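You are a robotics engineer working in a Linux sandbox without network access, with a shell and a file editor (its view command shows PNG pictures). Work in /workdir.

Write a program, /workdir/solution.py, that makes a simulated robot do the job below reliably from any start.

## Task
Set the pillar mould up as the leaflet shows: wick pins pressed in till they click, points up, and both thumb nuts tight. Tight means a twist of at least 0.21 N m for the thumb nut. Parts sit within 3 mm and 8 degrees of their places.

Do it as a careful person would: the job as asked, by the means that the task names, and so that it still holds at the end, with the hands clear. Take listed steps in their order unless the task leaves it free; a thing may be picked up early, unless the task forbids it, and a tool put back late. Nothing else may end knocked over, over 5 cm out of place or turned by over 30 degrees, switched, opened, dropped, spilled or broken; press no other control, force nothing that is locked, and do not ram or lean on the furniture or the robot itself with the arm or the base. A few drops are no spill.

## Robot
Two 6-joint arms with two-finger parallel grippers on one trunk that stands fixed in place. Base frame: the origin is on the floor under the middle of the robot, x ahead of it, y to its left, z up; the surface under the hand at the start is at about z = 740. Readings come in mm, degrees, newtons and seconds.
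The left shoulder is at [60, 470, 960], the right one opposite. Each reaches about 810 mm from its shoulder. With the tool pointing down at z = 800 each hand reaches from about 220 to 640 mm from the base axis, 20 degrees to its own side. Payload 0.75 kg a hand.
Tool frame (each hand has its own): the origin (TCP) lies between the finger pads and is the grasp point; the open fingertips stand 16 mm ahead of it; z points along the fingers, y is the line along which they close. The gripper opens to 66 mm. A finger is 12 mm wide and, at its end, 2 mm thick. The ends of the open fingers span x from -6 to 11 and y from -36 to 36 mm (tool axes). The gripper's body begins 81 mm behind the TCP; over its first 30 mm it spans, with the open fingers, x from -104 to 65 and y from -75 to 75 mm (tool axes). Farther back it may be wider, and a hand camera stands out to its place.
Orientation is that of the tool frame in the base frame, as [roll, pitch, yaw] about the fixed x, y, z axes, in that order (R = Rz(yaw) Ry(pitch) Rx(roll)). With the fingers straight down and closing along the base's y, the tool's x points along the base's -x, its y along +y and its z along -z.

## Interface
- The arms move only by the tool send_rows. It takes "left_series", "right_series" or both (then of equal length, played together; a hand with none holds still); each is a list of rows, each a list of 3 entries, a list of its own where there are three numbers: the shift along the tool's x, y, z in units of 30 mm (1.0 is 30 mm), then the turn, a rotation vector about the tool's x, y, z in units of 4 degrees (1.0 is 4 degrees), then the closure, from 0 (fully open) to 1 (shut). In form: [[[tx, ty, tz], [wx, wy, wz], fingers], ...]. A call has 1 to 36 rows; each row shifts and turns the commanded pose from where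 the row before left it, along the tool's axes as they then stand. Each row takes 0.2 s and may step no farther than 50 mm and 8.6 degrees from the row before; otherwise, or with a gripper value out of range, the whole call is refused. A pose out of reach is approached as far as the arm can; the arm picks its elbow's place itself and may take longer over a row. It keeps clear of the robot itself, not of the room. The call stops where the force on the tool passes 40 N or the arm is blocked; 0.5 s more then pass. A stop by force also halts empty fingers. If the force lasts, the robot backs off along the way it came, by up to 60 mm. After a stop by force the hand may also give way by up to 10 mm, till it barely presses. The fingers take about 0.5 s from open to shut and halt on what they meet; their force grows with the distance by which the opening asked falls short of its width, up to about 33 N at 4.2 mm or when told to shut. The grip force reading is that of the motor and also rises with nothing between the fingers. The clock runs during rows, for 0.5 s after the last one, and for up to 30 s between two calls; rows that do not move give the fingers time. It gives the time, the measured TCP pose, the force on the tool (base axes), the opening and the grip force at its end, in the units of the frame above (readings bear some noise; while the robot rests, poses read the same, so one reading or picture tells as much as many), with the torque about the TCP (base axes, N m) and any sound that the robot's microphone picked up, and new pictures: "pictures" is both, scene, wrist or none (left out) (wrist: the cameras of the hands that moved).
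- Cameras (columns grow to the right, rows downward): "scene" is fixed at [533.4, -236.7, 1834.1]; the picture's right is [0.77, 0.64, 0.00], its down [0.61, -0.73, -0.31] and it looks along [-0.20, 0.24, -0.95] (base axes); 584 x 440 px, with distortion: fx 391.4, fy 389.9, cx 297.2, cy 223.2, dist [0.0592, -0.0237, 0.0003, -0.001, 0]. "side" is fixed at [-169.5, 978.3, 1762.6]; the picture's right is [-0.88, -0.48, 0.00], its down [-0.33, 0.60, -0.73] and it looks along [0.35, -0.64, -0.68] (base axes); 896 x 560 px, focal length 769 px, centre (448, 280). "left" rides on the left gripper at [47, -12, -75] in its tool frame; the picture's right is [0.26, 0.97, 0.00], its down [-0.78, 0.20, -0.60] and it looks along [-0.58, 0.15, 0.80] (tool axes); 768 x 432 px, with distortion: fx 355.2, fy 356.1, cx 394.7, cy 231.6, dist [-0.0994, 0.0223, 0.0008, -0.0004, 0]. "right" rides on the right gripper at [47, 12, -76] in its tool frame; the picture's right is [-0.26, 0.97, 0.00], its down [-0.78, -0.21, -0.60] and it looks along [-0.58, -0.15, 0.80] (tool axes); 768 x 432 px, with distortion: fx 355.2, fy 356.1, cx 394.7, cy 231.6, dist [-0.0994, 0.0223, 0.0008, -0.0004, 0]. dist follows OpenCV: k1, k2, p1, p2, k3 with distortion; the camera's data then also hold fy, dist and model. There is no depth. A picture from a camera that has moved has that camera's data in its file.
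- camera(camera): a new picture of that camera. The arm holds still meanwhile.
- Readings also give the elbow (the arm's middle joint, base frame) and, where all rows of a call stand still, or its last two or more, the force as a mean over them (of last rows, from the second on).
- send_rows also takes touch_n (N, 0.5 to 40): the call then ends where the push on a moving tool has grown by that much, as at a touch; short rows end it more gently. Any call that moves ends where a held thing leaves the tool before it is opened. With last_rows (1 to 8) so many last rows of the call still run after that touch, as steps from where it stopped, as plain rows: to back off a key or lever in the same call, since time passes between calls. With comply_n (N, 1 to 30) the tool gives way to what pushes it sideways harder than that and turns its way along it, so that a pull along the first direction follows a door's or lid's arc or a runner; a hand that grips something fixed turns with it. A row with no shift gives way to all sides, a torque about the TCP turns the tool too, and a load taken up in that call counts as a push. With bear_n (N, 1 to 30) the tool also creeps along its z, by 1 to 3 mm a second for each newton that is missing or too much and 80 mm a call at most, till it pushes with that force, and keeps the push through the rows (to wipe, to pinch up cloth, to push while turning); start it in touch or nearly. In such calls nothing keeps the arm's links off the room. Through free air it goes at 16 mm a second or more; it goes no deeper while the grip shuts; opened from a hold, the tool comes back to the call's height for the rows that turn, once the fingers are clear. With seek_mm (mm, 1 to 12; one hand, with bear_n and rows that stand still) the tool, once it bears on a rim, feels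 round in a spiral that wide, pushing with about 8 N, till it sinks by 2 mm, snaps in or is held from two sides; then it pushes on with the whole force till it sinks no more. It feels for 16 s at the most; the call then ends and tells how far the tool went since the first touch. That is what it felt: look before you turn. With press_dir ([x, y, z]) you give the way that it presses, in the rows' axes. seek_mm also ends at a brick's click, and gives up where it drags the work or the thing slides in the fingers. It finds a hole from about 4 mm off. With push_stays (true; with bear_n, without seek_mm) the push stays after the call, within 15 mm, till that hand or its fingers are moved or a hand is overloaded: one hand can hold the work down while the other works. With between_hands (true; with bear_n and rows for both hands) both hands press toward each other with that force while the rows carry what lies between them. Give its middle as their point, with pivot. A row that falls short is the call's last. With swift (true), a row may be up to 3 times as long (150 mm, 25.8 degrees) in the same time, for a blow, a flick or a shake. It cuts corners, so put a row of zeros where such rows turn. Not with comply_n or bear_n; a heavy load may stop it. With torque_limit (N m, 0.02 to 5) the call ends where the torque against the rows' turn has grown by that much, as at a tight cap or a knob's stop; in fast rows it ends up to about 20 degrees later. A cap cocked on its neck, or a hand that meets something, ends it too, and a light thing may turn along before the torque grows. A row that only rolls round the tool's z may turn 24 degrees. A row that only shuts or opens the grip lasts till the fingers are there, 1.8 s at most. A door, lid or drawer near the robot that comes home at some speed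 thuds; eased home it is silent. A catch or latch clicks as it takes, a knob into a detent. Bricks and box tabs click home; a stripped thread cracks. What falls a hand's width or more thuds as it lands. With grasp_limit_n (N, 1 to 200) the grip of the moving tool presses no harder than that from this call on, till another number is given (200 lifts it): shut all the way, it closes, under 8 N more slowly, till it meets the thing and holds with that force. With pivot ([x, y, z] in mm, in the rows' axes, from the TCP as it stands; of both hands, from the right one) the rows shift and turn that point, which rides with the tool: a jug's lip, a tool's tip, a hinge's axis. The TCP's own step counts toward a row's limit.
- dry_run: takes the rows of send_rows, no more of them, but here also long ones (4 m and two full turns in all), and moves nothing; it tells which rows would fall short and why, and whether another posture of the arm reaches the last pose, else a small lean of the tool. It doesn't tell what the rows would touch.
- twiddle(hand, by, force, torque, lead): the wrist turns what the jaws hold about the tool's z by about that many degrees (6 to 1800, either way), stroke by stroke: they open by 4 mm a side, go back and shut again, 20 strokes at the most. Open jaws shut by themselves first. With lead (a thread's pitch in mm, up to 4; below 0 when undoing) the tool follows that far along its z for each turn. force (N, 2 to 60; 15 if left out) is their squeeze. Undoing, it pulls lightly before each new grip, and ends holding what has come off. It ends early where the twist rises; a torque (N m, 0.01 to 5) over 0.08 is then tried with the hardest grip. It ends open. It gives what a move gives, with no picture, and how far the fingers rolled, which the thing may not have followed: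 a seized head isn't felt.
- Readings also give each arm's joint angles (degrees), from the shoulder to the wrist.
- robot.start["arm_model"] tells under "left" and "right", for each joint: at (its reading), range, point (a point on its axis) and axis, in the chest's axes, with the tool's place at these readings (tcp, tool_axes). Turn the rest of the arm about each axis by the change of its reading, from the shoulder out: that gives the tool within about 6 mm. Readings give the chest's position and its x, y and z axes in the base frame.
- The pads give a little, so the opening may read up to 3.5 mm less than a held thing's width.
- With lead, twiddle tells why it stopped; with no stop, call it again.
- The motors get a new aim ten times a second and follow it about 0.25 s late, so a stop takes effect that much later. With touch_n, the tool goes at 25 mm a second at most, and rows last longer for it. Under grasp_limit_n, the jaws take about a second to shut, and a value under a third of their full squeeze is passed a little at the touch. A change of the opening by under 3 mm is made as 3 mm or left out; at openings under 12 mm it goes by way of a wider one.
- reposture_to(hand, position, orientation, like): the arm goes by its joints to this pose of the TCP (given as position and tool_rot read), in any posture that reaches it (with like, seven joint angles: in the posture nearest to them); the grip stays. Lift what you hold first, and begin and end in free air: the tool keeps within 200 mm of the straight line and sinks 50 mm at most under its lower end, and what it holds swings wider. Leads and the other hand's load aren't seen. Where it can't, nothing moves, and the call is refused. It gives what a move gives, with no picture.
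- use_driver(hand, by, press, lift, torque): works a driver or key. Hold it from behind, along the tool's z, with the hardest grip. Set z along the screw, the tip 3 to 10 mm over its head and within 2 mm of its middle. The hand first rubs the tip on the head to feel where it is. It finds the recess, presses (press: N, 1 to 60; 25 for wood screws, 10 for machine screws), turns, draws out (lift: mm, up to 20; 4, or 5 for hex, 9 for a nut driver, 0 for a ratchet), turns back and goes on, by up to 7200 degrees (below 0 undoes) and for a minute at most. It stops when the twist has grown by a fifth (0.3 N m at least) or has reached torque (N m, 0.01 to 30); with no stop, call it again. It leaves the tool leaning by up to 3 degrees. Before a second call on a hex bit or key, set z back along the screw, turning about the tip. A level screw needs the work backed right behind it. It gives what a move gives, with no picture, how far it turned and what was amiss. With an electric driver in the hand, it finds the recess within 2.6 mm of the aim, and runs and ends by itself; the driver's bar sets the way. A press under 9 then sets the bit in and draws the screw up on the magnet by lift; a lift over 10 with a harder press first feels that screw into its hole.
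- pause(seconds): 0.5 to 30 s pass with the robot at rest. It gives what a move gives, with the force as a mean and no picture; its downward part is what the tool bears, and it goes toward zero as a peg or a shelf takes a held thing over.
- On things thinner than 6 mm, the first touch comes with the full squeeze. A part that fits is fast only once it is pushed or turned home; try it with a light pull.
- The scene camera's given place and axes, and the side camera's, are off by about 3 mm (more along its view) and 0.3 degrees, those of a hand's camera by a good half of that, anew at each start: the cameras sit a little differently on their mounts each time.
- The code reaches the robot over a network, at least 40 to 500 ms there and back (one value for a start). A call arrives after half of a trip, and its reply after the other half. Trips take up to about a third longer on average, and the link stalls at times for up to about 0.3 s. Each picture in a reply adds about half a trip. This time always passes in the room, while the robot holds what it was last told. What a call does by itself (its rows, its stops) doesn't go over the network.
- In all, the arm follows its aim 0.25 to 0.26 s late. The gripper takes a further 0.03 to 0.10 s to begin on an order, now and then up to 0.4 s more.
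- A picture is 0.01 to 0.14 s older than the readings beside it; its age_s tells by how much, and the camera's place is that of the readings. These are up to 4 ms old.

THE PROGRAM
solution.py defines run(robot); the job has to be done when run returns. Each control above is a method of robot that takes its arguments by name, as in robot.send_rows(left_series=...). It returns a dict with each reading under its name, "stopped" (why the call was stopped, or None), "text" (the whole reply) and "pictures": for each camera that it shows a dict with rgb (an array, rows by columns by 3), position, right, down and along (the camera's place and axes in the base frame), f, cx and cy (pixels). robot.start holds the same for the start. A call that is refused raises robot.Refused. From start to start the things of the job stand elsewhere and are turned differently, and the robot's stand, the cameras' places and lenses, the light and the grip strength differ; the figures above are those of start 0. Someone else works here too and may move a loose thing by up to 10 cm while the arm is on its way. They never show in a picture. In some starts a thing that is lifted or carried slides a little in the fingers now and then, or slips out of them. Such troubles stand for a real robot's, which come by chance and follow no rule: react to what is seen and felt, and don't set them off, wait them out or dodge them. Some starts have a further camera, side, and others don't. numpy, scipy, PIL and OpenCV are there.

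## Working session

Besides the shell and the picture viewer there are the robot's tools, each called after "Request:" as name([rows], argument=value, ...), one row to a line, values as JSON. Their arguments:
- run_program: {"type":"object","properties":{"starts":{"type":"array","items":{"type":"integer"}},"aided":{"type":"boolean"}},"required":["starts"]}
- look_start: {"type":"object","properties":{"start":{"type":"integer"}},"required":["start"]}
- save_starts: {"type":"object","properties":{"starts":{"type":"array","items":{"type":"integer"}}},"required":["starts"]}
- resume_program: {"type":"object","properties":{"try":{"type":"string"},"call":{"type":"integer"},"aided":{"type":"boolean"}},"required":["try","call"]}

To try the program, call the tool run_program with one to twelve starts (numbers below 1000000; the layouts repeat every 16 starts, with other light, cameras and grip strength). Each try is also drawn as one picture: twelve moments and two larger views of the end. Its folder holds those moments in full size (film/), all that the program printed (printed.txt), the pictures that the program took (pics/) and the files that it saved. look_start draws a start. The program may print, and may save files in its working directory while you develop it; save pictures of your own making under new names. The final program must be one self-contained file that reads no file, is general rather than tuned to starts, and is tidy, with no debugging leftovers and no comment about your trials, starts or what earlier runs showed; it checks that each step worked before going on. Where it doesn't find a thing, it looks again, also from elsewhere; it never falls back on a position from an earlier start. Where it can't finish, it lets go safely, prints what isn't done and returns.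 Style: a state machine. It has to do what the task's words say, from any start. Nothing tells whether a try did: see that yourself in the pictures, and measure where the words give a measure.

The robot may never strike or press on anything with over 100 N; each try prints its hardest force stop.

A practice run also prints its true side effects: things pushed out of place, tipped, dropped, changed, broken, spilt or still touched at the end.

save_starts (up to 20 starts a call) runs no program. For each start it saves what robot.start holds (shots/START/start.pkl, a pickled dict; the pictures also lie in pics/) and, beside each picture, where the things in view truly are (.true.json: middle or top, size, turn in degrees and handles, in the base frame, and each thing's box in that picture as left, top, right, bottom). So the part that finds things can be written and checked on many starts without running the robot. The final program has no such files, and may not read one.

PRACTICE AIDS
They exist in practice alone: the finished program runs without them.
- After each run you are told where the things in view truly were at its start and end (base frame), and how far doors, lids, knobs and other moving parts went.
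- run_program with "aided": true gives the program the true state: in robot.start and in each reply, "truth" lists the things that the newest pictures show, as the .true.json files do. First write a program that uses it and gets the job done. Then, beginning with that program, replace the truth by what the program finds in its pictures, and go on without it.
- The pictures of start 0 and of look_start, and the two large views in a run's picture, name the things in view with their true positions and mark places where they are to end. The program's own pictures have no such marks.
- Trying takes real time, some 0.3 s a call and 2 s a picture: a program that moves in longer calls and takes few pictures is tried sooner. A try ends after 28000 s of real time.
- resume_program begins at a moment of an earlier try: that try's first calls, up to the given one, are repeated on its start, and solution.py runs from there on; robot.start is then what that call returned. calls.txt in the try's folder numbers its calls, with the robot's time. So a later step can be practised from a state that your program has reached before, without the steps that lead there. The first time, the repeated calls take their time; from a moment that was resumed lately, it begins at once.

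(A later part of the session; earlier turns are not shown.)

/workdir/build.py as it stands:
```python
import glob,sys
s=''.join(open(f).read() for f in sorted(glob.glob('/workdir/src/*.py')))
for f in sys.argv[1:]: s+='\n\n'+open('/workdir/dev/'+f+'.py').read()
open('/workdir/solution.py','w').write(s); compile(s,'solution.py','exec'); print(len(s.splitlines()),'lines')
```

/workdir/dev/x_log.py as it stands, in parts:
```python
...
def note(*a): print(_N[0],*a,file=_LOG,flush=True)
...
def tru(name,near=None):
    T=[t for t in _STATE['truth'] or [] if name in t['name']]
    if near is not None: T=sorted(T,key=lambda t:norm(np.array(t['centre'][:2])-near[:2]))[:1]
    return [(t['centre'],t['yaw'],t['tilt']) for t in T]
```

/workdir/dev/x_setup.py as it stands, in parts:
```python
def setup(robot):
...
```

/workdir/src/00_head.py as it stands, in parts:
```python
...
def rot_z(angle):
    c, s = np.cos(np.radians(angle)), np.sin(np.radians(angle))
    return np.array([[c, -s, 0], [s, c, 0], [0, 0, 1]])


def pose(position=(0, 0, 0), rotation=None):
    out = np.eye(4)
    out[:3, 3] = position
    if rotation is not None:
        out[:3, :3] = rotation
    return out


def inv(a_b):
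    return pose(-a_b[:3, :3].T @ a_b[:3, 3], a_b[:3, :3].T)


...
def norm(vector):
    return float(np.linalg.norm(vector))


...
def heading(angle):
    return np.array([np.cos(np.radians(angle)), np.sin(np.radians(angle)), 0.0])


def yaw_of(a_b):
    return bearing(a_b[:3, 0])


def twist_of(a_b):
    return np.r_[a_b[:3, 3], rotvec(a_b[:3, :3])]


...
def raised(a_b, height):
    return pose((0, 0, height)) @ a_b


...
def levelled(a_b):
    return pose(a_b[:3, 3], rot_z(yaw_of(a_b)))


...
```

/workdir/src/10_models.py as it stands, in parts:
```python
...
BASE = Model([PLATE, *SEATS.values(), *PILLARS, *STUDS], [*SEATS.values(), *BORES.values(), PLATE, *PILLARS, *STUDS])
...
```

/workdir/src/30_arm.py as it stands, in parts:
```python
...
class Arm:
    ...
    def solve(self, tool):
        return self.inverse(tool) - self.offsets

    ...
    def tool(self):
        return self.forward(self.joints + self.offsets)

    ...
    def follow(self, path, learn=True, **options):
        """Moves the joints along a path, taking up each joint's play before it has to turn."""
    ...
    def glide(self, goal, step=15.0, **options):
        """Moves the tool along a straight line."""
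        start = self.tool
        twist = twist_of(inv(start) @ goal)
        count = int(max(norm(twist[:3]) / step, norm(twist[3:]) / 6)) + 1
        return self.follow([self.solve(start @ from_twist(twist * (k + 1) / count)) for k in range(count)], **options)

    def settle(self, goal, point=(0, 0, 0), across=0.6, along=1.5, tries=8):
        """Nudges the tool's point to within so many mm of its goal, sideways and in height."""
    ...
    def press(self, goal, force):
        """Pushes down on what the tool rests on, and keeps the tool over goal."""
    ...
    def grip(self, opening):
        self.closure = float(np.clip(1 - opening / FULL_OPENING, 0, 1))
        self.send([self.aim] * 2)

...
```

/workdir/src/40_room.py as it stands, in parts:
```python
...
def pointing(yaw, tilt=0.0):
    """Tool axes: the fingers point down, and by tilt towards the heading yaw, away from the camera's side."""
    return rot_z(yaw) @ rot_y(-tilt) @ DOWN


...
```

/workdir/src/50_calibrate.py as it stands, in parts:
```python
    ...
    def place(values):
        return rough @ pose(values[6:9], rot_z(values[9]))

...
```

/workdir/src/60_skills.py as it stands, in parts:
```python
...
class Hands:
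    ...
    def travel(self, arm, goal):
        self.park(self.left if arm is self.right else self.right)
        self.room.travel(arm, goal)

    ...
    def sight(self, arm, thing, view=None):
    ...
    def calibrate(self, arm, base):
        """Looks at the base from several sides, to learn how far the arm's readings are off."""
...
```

```bash
cd /workdir && sed -i 's/^JOINT_STIFFNESS = .*/JOINT_STIFFNESS = np.radians([130.0, 130.0, 231.0, 30.0, 70.0, 15.0])/' src/30_arm.py && cat > dev/x_drag.py <<'EOF'
def trail(direction,length,arm_len=220.):
    """poses of the post's frame (x outward) along a straight drag"""
    s=np.arange(0,length+1,10.)
    a=np.degrees(2*np.arctan(np.tan(np.radians(direction)/2)*np.exp(-s/arm_len)))
    return [pose(d*heading(direction),rot_z(direction-b)) for d,b in zip(s,a)]
def run(robot):
    H,of=setup(robot); A=H.left; base=of(BASE)[0]
    H.calibrate(A,base)
    for end,d,l in ((180,0,100),(0,-90,50),(0,90,120),(0,60,80),(180,120,80),(180,45,60)):
        P=levelled(base.place)@pose(rotation=rot_z(end))@pose((122,0,84)); tr=trail(d,l); turn=yaw_of(tr[-1])
        G=min([pose(rotation=pointing(d-turn/2+k))@pose((-3,0,0)) for k in (90,-90)],key=lambda G:abs(A.solve(P@G)[5]))
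        A.grip(44); H.travel(A,raised(P@G,50)); H.sight(A,base)
        P=base.place@pose(rotation=rot_z(end))@pose((122,0,84))
        A.glide(P@G,8); A.settle(P@G,across=1,along=3); A.grip(0); note('before',tru('base'),'post',P[:2,3],'plan',end,d,l,'turn',turn)
        for k in range(1,len(tr),2):
            A.follow([A.solve(P@t@G) for t in tr[k:k+2]],learn=False); t=tr[min(k+1,len(tr)-1)]
            note('   lag',twist_of(inv(P@t@G)@A.tool),'moved %.0f'%norm(A.tool[:2,3]-(P@G)[:2,3]),tru('base'))
        A.press(A.tool,0); A.grip(44); A.glide(raised(A.tool,85),10)
        H.travel(A,pose(base.position+(-130,60,230),pointing(-25))); b=tru('base')[0]; base.place=pose((b[0][0],b[0][1],740),rot_z(b[1])); H.sight(A,base)
        note('after',base.position,yaw_of(base.place))
EOF
python3 build.py x_layouts x_log x_setup x_drag
```

```text
935 lines
```

Request:
run_program(starts=[15], aided=true)

```text
start 15: the program ran to its end; ended at 178 s after 103 calls; force stops 0; side effects: none; picture: runs/016_start15/film.png
truly, at the start (base frame, mm): mould base middle [353.0, 91.0, 809.0], turned -74.0 degrees; square mould tube middle [554.0, 524.0, 782.0], turned 88.0 degrees; round mould tube middle [686.0, 318.0, 782.0], turned -11.0 degrees; hexagonal mould tube middle [560.0, 175.0, 782.0], turned 160.0 degrees; bridge bar middle [542.0, -216.0, 771.0], turned -103.0 degrees; washer middle [478.0, -118.0, 764.0], turned -103.0 degrees; washer middle [465.0, -171.0, 764.0], turned -103.0 degrees; wick pin middle [470.0, 428.0, 803.0], turned -107.0 degrees; wick pin middle [455.0, 380.0, 803.0], turned -107.0 degrees; wick pin middle [440.0, 332.0, 803.0], turned -107.0 degrees; thumb nut middle [453.0, -223.0, 770.0], turned -103.0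 degrees; thumb nut middle [440.0, -276.0, 770.0], turned -103.0 degrees; pin block middle [457.0, 380.0, 757.0], turned -107.0 degrees; parts board middle [498.0, -206.0, 753.0], turned -103.0 degrees; leaflet middle [747.0, -9.0, 873.0], turned -80.0 degrees
truly, at the end (base frame, mm): mould base middle [369.0, 112.0, 809.0], turned -23.0 degrees; square mould tube middle [554.0, 524.0, 782.0], turned 88.0 degrees; round mould tube middle [686.0, 318.0, 782.0], turned -11.0 degrees; hexagonal mould tube middle [560.0, 175.0, 782.0], turned 160.0 degrees; bridge bar middle [542.0, -216.0, 771.0], turned -103.0 degrees; washer middle [478.0, -118.0, 764.0], turned -103.0 degrees; washer middle [465.0, -171.0, 764.0], turned -103.0 degrees; wick pin middle [470.0, 428.0, 803.0], turned -107.0 degrees; wick pin middle [455.0, 380.0, 803.0], turned -107.0 degrees; wick pin middle [440.0, 332.0, 803.0], turned -107.0 degrees; thumb nut middle [453.0, -223.0, 770.0], turned -103.0 degrees; thumb nut middle [440.0, -276.0, 770.0], turned -103.0 degrees; pin block middle [457.0, 380.0, 757.0], turned -107.0 degrees
```

```bash
cd /workdir && sed -n '/^13 /,$p' runs/016_start15/log.txt | grep -v "camera\|settle\|travel\|glide\|grip" | cut -c1-130 | head -c 8000
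```

```text
15    fit sight 0.97 339 d [ 0.3  0.5 -0.8  0.1 -0.1 -0.2]
17 before [([353.0, 91.0, 809.0], -74.0, 0)] post [316.57 207.03] plan 180 0 100 turn 0.0
18  l t42 [315.3 222.  823.2] F [ 11. -16.  -9.] w 17.8 33 
18    lag [ 1.93 -3.61  1.08  0.54  0.08 -0.24] moved 16 [([347.0, 107.0, 809.0], -73.0, 0)]
19  l t44 [310.  242.4 823.6] F [ 10. -16. -11.] w 17.8 32 
19    lag [ 1.39 -2.64  0.62  0.48  0.14 -0.18] moved 37 [([341.0, 127.0, 809.0], -74.0, 0)]
20  l t45 [304.3 262.  824. ] F [ 12. -14. -12.] w 17.8 33 
20    lag [ 1.43 -2.33  0.16  0.7   0.08 -0.22] moved 58 [([336.0, 146.0, 809.0], -74.0, 0)]
21  l t46 [299.3 280.  824.3] F [ 11. -14. -11.] w 17.8 33 
21    lag [ 1.27 -3.72 -0.17  0.63 -0.16 -0.15] moved 76 [([330.0, 164.0, 809.0], -74.0, 0)]
22  l t47 [293.8 300.5 824.8] F [ 11. -13. -10.] w 17.8 33 
22    lag [ 0.89 -2.65 -0.72  0.77 -0.21 -0.07] moved 97 [([324.0, 184.0, 809.0], -74.0, 0)]
23 press l t48 [293.8 300.5 824.8] F [-1. -1. -2.] w 17.8 32 
27    fit sight 0.96 352 d [ 0.6  0.4 -0.4 -0.  -0.1  0.3]
27 after [323.35 182.38 739.55] -73.74872183970058
30    fit sight 0.94 207 d [ 1.   0.2 -1.4 -0.2 -0.2 -0.2]
32 before [([324.0, 185.0, 809.0], -74.0, 0)] post [356.68  65.22] plan 0 -90 50 turn -12.911092299568764
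33  l t65 [345.8  57.2 823.6] F [ 15. -16.  -2.] w 17.5 32 
33    lag [-0.04  6.2   1.08 -0.05 -0.05 -0.71] moved 14 [([317.0, 183.0, 809.0], -77.0, 0)]
34  l t66 [327.1  52.7 823.6] F [ 14. -16.  -2.] w 17.5 33 
34    lag [ 1.5   7.22  1.14 -0.17 -0.12 -1.2 ] moved 33 [([308.0, 180.0, 809.0], -81.0, 0)]
35  l t67 [318.7  50.3 823.8] F [ 15. -15.  -3.] w 17.5 33 
35    lag [ 2.    8.53  0.97 -0.16  0.14 -1.05] moved 42 [([304.0, 178.0, 810.0], -83.0, 0)]
36 press l t68 [318.5  50.3 823.8] F [-7. 10. -4.] w 17.5 32 
40    fit sight 1.00 191 d [ 0.1 -0.5 -0.7  0.  -0.1  0.1]
40 after [302.72 175.98 739.27] -82.89273214431613
43    fit sight 0.93 213 d [ 0.4 -0.7 -1.2 -0.2 -0.2  0. ]
47 before [([303.0, 178.0, 809.0], -83.0, 0)] post [316.69  54.61] plan 0 90 120 turn 29.80870141464734
48  l t90 [332.1  50.4 823.9] F [-11.  10.   3.] w 17.5 33 
48    lag [-2.57 -5.65  0.67  0.67 -0.31  0.3 ] moved 14 [([311.0, 177.0, 810.0], -80.0, 0)]
49  l t92 [352.1  52.5 823.8] F [-16.  16.   1.] w 17.5 33 
49    lag [-2.46 -6.03  0.74  0.53  0.06  0.43] moved 34 [([322.0, 177.0, 810.0], -76.0, 0)]
50  l t93 [372.6  55.8 823.5] F [-19.  19.   3.] w 17.5 33 
50    lag [-1.25 -5.73  0.97  0.57  0.02  0.55] moved 55 [([333.0, 178.0, 810.0], -71.0, 0)]
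51  l t94 [391.9  58.8 823.5] F [-19.  18.   3.] w 17.5 32 
51    lag [-0.19 -6.53  0.91  0.72  0.38  0.68] moved 75 [([343.0, 178.0, 810.0], -67.0, 0)]
52  l t95 [411.7  61.7 823.5] F [-22.  20.   3.] w 17.5 32 
52    lag [ 0.73 -6.67  0.86  0.56  0.26  0.65] moved 95 [([355.0, 177.0, 810.0], -63.0, 0)]
53  l t96 [432.3  65.1 823.2] F [-22.  20.   1.] w 17.5 32 
53    lag [ 1.77 -5.77  1.09  0.59  0.13  0.64] moved 116 [([367.0, 175.0, 810.0], -58.0, 0)]
54 press l t98 [432.3  65.  823.3] F [ 2. -3.  2.] w 17.5 33 
58    fit sight 0.99 258 d [ 1.1  0.5 -0.2 -0.1 -0.1 -0.3]
58 after [366.23 173.2  739.81] -58.25058164283244
61    fit sight 0.93 226 d [ 0.3 -0.7 -1.4 -0.2  0.   0.1]
64 before [([367.0, 175.0, 809.0], -58.0, 0)] post [429.27  69.36] plan 0 60 80 turn 16.264717799813354
65  l t119 [445.1  65.2 823.4] F [-25.  21.   3.] w 17.8 32 
65    lag [-0.96 -5.45  0.8   0.65  0.38  0.52] moved 15 [([376.0, 172.0, 809.0], -55.0, 0)]
66  l t121 [465.4  64.4 823.1] F [-26.  22.   1.] w 17.8 32 
66    lag [-2.08 -5.37  1.04  0.83  0.32  0.46] moved 35 [([389.0, 167.0, 810.0], -52.0, 0)]
67  l t122 [484.5  64.7 822.7] F [-31.  26.   4.] w 17.8 33 
67    lag [-2.02 -6.51  1.38  0.89  0.17  0.68] moved 54 [([403.0, 162.0, 809.0], -48.0, 0)]
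68  l t123 [503.8  65.1 822.6] F [-17.  12.   3.] w 17.8 33 
68    lag [-1.85 -7.29  1.42  0.84  0.13  0.86] moved 74 [([417.0, 158.0, 809.0], -45.0, 0)]
69 press l t124 [503.7  65.2 822.6] F [ 9. -9.  4.] w 17.8 32 
73    fit sight 0.97 293 d [ 1.2 -0.2 -0.9 -0.1 -0.1  0.4]
73 after [416.26 155.49 739.09] -44.595825596433976
76    fit sight 0.92 286 d [ 0.1 -0.3 -0.3  0.  -0.1  0. ]
79 before [([417.0, 158.0, 809.0], -45.0, 0)] post [328.33 241.76] plan 180 120 80 turn 19.422505283322693
80  l t144 [329.4 228.  823.3] F [-10.  18.   4.] w 17.5 32 
80    lag [ 1.8   7.39  1.39 -0.65  0.52 -0.11] moved 12 [([415.0, 150.0, 810.0], -42.0, 0)]
81  l t145 [322.8 207.6 822.9] F [-12.  20.   4.] w 17.5 33 
81    lag [ 2.35  5.95  1.79 -0.57  0.9  -0.49] moved 34 [([414.0, 136.0, 810.0], -38.0, 0)]
82  l t146 [317.9 187.5 823. ] F [-12.  19.   4.] w 17.5 33 
82    lag [ 1.48  5.31  1.73 -0.43  0.64 -0.32] moved 54 [([414.0, 122.0, 810.0], -35.0, 0)]
83  l t148 [312.4 168.3 822.9] F [-14.  19.   5.] w 17.5 33 
83    lag [ 1.46  5.43  1.93 -1.11  0.4  -0.02] moved 74 [([413.0, 110.0, 810.0], -31.0, 0)]
84 press l t149 [312.4 168.6 822.8] F [ 4. -5.  1.] w 17.5 33 
88    fit sight 0.94 252 d [ 0.1 -0.1 -0.3 -0.  -0.1  0.3]
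88 after [412.1  108.25 739.71] -30.66019264392107
91    fit sight 0.99 286 d [-0.5  0.  -0.7 -0.2 -0.   0. ]
95 before [([413.0, 110.0, 809.0], -31.0, 0)] post [306.29 170.14] plan 180 45 60 turn 9.995606109966076
96  l t167 [295.9 161.9 823.4] F [ 14. -10.  -9.] w 17.5 32 
96    lag [-0.38  6.37  1.2  -0.12 -0.31 -0.36] moved 13 [([402.0, 110.0, 809.0], -29.0, 0)]
97  l t168 [277.6 157.3 823.7] F [ 14. -11.  -6.] w 17.5 32 
97    lag [-0.6   7.33  0.96 -0.32 -0.13 -0.24] moved 32 [([386.0, 111.0, 809.0], -26.0, 0)]
98  l t169 [257.3 151.8 823.8] F [ 13. -12.  -7.] w 17.5 33 
98    lag [-1.1   6.18  0.91 -0.45 -0.25 -0.47] moved 53 [([369.0, 112.0, 809.0], -23.0, 0)]
99 press l t170 [257.2 151.7 823.8] F [-6.  9. -4.] w 17.5 33 
103    fit sight 0.98 398 d [-0.2  0.9 -0.8 -0.1  0.   0.5]
103 after [367.79 109.67 739.19] -22.46194745243334
```

```bash
cd /workdir && ls && ls src dev && wc -l src/*.py && cat build.py && cat src/00_head.py src/10_models.py
```

```text
build.py
dev
pics
runs
shots
solution.py
src
start0
tmp
dev:
ba0.py
cal.py
cam.py
d.py
err.py
err2.py
explore_lib.py
f.py
fing.py
fing2.py
fing3.py
geo2.py
geo_base.py
geo_base2.py
geo_parts.py
ja.py
kin.py
mont.py
ortho.py
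t.py
truth.py
x_drag.py
x_layouts.py
x_log.py
x_park.py
x_pins.py
x_servo.py
x_setup.py
x_truth.py
x_views.py
z.py

src:
00_head.py
10_models.py
20_vision.py
30_arm.py
40_room.py
50_calibrate.py
60_skills.py
  168 src/00_head.py
   89 src/10_models.py
  174 src/20_vision.py
  165 src/30_arm.py
  104 src/40_room.py
   30 src/50_calibrate.py
  135 src/60_skills.py
  865 total
import glob,sys
s=''.join(open(f).read() for f in sorted(glob.glob('/workdir/src/*.py')))
for f in sys.argv[1:]: s+='\n\n'+open('/workdir/dev/'+f+'.py').read()
open('/workdir/solution.py','w').write(s); compile(s,'solution.py','exec'); print(len(s.splitlines()),'lines')
"""Sets up the pillar mould: wick pins, tubes, bridge bar, washers and thumb nuts.

Lengths are in mm and angles in degrees. Poses are 4 x 4 matrices; a_b maps frame b into frame a.
"""
import heapq
import itertools

import cv2
import numpy as np
from scipy.optimize import least_squares
from scipy.spatial import ConvexHull
from scipy.spatial.transform import Rotation


# ---------------------------------------------------------------- geometry

X_AXIS, Y_AXIS, Z_AXIS = np.eye(3)


def rot(vector):
    return Rotation.from_rotvec(np.asarray(vector, float), degrees=True).as_matrix()


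def rotvec(matrix):
    return Rotation.from_matrix(matrix).as_rotvec(degrees=True)


def rot_y(angle):
    c, s = np.cos(np.radians(angle)), np.sin(np.radians(angle))
    return np.array([[c, 0, s], [0, 1, 0], [-s, 0, c]])


def rot_z(angle):
    c, s = np.cos(np.radians(angle)), np.sin(np.radians(angle))
    return np.array([[c, -s, 0], [s, c, 0], [0, 0, 1]])


def pose(position=(0, 0, 0), rotation=None):
    out = np.eye(4)
    out[:3, 3] = position
    if rotation is not None:
        out[:3, :3] = rotation
    return out


def inv(a_b):
    return pose(-a_b[:3, :3].T @ a_b[:3, 3], a_b[:3, :3].T)


def apply(a_b, points):
    return np.asarray(points, float) @ a_b[:3, :3].T + a_b[:3, 3]


def unit(vector):
    vector = np.asarray(vector, float)
    return vector / (np.linalg.norm(vector, axis=-1, keepdims=True) + 1e-12)


def norm(vector):
    return float(np.linalg.norm(vector))


def wrap(angle, period=360.0):
    return (angle + period / 2) % period - period / 2


def bearing(vector):
    return float(np.degrees(np.arctan2(vector[1], vector[0])))


def heading(angle):
    return np.array([np.cos(np.radians(angle)), np.sin(np.radians(angle)), 0.0])


def yaw_of(a_b):
    return bearing(a_b[:3, 0])


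def twist_of(a_b):
    return np.r_[a_b[:3, 3], rotvec(a_b[:3, :3])]


def from_twist(twist):
    return pose(twist[:3], rot(twist[3:]))


def raised(a_b, height):
    return pose((0, 0, height)) @ a_b


def at_height(a_b, height):
    return raised(a_b, height - a_b[2, 3])


def levelled(a_b):
    return pose(a_b[:3, 3], rot_z(yaw_of(a_b)))


def lean_of(a_b):
    return float(np.degrees(np.arccos(np.clip(a_b[2, 2], -1, 1))))


def ring(radius, z, sides=32, phase=0.0, x=0.0, y=0.0):
    angles = np.radians(phase + np.arange(sides) * 360.0 / sides)
    return np.c_[x + radius * np.cos(angles), y + radius * np.sin(angles), np.full(sides, float(z))]


def prism(levels, **how):
    """Corners of a solid with the given (radius, height) levels."""
    return np.vstack([ring(radius, z, **how) for radius, z in levels])


def box(xs, ys, zs):
    return np.array(list(itertools.product(xs, ys, zs)), float)


class Shape:
    """A convex solid or a flat convex face.

    tint weighs the colours that are stronger inside it; its outline counts between the given heights.
    """

    def __init__(self, corners, tint=None, heights=(-np.inf, np.inf)):
        self.corners, self.heights = np.asarray(corners, float), heights
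        self.tint = None if tint is None else np.asarray(tint, np.float32)
        self.centre = self.corners.mean(0)
        self.flat = np.ptp(self.corners[:, 2]) < 1e-6
        if self.flat:
            index = np.arange(len(self.corners))
            self.edges = np.c_[index, np.roll(index, -1)]
            return
        hull = ConvexHull(self.corners)
        planes = hull.equations
        creases = [(np.delete(hull.simplices[face], k), face, other)
                   for face, others in enumerate(hull.neighbors) for k, other in enumerate(others)
                   if face < other and planes[face, :3] @ planes[other, :3] < 1 - 1e-6]
        self.edges = np.array([crease[0] for crease in creases])
        self.sides = np.array([(planes[face], planes[other]) for _, face, other in creases])
        self.planes = np.unique(planes.round(5), axis=0)

    def moved(self, place):
        """This shape after a shift and a turn about z."""
        return Shape(apply(place, self.corners), self.tint, np.add(self.heights, place[2, 3]))

    def outline(self, eye, spacing):
        """Points of the outline as seen from eye, spacing radians apart, as (edges, fractions)."""
        edges = self.edges
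        if not self.flat:
            front = self.sides @ np.r_[eye, 1] > 0
            edges = edges[front[:, 0] != front[:, 1]]
        spans = np.linalg.norm(unit(self.corners[edges[:, 0]] - eye) - unit(self.corners[edges[:, 1]] - eye), axis=1)
        ends = np.cumsum(spans)
        marks = np.arange(spacing / 2, ends[-1] if len(ends) else 0, spacing)
        index = np.searchsorted(ends, marks)
        return edges[index], 1 - (ends[index] - marks) / spans[index]

    def hides(self, eye, points, margin):
        """Which points are seen through this solid, when it is grown by margin."""
        start = self.planes[:, :3] @ eye + self.planes[:, 3] - margin
        slope = (points - eye) @ self.planes[:, :3].T
        crossing = -start / np.where(np.abs(slope) < 1e-9, 1e-9, slope)
        enter = np.where(slope < 0, crossing, 0).max(1)
        leave = np.where(slope >= 0, crossing, 1).min(1)
        return np.maximum(enter, 0) < np.minimum(leave, 1)

    def distance(self, points):
        """How far points are outside (a lower bound), or below zero inside."""
        return (points @ self.planes[:, :3].T + self.planes[:, 3]).max(-1)


# ---------------------------------------------------------------- the things and the gripper

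TABLE = 740.0
DARK, LIGHT = (-0.33, -0.33, -0.33), (0.33, 0.33, 0.33)
RED, BLUE, WOOD, YELLOW = (0.7, -0.35, -0.35), (-0.6, 0.0, 0.4), (0.8, 0.0, -1.0), (0.5, 0.5, -1.0)


def fingers(opening):
    """The two finger ends and their mounts, in the tool frame."""
    end = np.vstack([box((-1.8, 8.1), (0, 1.9), [15.7]), box((-19.9, 17.8), (5, 26.2), [-35.3])])
    mount = np.vstack([box((-20, 18), (5, 27), [-35]), box((-26, 27), (6, 33), [-47]), box((-30, 33), (6.5, 33), [-62])])
    return [Shape((corners + (0, opening / 2, 0)) * (1, side, 1), DARK) for corners in (end, mount) for side in (-1, 1)]


PLATE_TOP, SEAT_TOP, SHOULDER, POST_TOP = 18.0, 30.0, 103.5, 139.0
SEAT_X = {"square": -72.0, "round": 0.0, "hexagonal": 72.0}
POST_X = (-122.0, 122.0)
SECTION = {"square": (4, 45.0), "round": (48, 0.0), "hexagonal": (6, 30.0)}
SEAT_RADIUS = {"square": 18.9, "round": 21.9, "hexagonal": 20.9}


def section(kind, levels, x=0.0):
    """A prism with a tube's cross-section; the levels give the distance from its axis to its walls."""
    sides, phase = SECTION[kind]
    return prism([(radius / np.cos(np.pi / sides), z) for radius, z in levels], sides=sides, phase=phase, x=x)


PLATE = Shape(box((-145, 145), (-44.9, 44.9), (0, 16.8)), DARK, (16.7, 20))
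SEATS = {kind: Shape(section(kind, [(radius, 18.6), (radius, 27.2), (radius - 3, 30.4)], SEAT_X[kind]), RED)
         for kind, radius in SEAT_RADIUS.items()}
BORES = {kind: Shape(ring(2.2, 27.4, 24, x=x), (-0.7, 0, 0)) for kind, x in SEAT_X.items()}
PILLARS = [Shape(prism([(8.9, PLATE_TOP), (8.9, SHOULDER)], x=x), None, (50, 200)) for x in POST_X]
STUDS = [Shape(prism([(4, SHOULDER), (4, 137.8), (3, POST_TOP)], x=x), None, (118, 200)) for x in POST_X]


GRIPPER = [Shape(box((-104, 65), (-75, 75), (-200, -81))), Shape(box((-35, 70), (-68, 68), (-81, -60)))]


class Model:
    """A kind of thing: the solids that it fills and the outlines that it is known by.

    It looks the same after a turn by period. It is held at the height grip, across width, and is free
    of its holder and its place when it is lift above them.
    """

    def __init__(self, solids, marks, period=360.0, grip=0.0, width=0.0, lift=0.0, across=0.0):
        self.solids, self.marks, self.period = solids, marks, period
        self.grip, self.width, self.lift, self.across = grip, width, lift, across
        points = np.vstack([np.linspace(a, b, int(norm(b - a) / 6) + 2)
                            for solid in solids for a, b in solid.corners[solid.edges]])
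        self.cloud = points[np.unique((points / 3).round(), axis=0, return_index=True)[1]]
        self.radius = np.linalg.norm(points, axis=1).max()
        self.height = points[:, 2].max()

    def plus(self, other, place):
        """This model with another one fixed on it."""
        moved = {shape: shape.moved(place) for shape in other.solids + other.marks}
        return Model(self.solids + [moved[shape] for shape in other.solids],
                     self.marks + [moved[shape] for shape in other.marks])


def simple_model(body, faces=(), **how):
    return Model([body], [body, *faces], **how)


BASE = Model([PLATE, *SEATS.values(), *PILLARS, *STUDS], [*SEATS.values(), *BORES.values(), PLATE, *PILLARS, *STUDS])
TUBES = {kind: simple_model(Shape(section(kind, [(radius + 2.5, 0), (radius + 2.5, 85)])),
                            [Shape(section(kind, [(radius + 0.45, 85)]), DARK)],
                            period=max(360 / SECTION[kind][0], 15), grip=78, width=2 * radius + 5, lift=20)
         for kind, radius in SEAT_RADIUS.items()}
PIN = simple_model(Shape(prism([(2, 0), (2, 103), (0.5, 110)], sides=16)), period=15, grip=60, width=4, lift=38)
BAR = simple_model(Shape(box((-138, 138), (-11, 11), (0, 10)), BLUE),
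                   [Shape(ring(2.75, 10, x=x)) for x in SEAT_X.values()] + [Shape(ring(4.6, 10, x=x)) for x in POST_X],
                   period=180, grip=12, width=22, lift=25, across=90)
WASHER = simple_model(Shape(prism([(11.1, 0), (11.1, 4)]), (0, 0, 1)), [Shape(ring(4.45, 4))],
                      period=15, grip=14, width=22, lift=20)
WHEEL = Shape(prism([(14.85, 5), (14.85, 16)]), YELLOW)
NUT = Model([WHEEL, Shape(prism([(8, 0), (8, 5)], sides=12))],
            [WHEEL, Shape(ring(4.2, 16)), Shape(ring(14.85, 16), (0.5, 0.5, -0.3))], period=15, grip=16, width=29, lift=22)
PIN_X = (-50.0, 0.0, 50.0)
BLOCK = simple_model(Shape(box((-79.8, 79.8), (-24.7, 24.7), (0, 34)), WOOD),
                     [Shape(ring(4, 34, x=x), DARK) for x in PIN_X], period=180)
PLANK = Shape(box((-110, 110), (-75, 75), (0, 12)), WOOD)
PEG_X = {WASHER: (-81.0, -27.0), NUT: (27.0, 81.0)}
BOARD = Model([PLANK] + [Shape(box((x - 8, x + 8), (15, 72), (12, 26))) for x in (-95, 95)]
              + [Shape(prism([(6, 12), (6, 22)], sides=8, x=x, y=-40)) for xs in PEG_X.values() for x in xs], [PLANK])
LEAFLET = Model([Shape(np.vstack([box((-210, 210), (-97, 97), [0]), box((-210, 210), (70, 97), [265])]))], [])
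```

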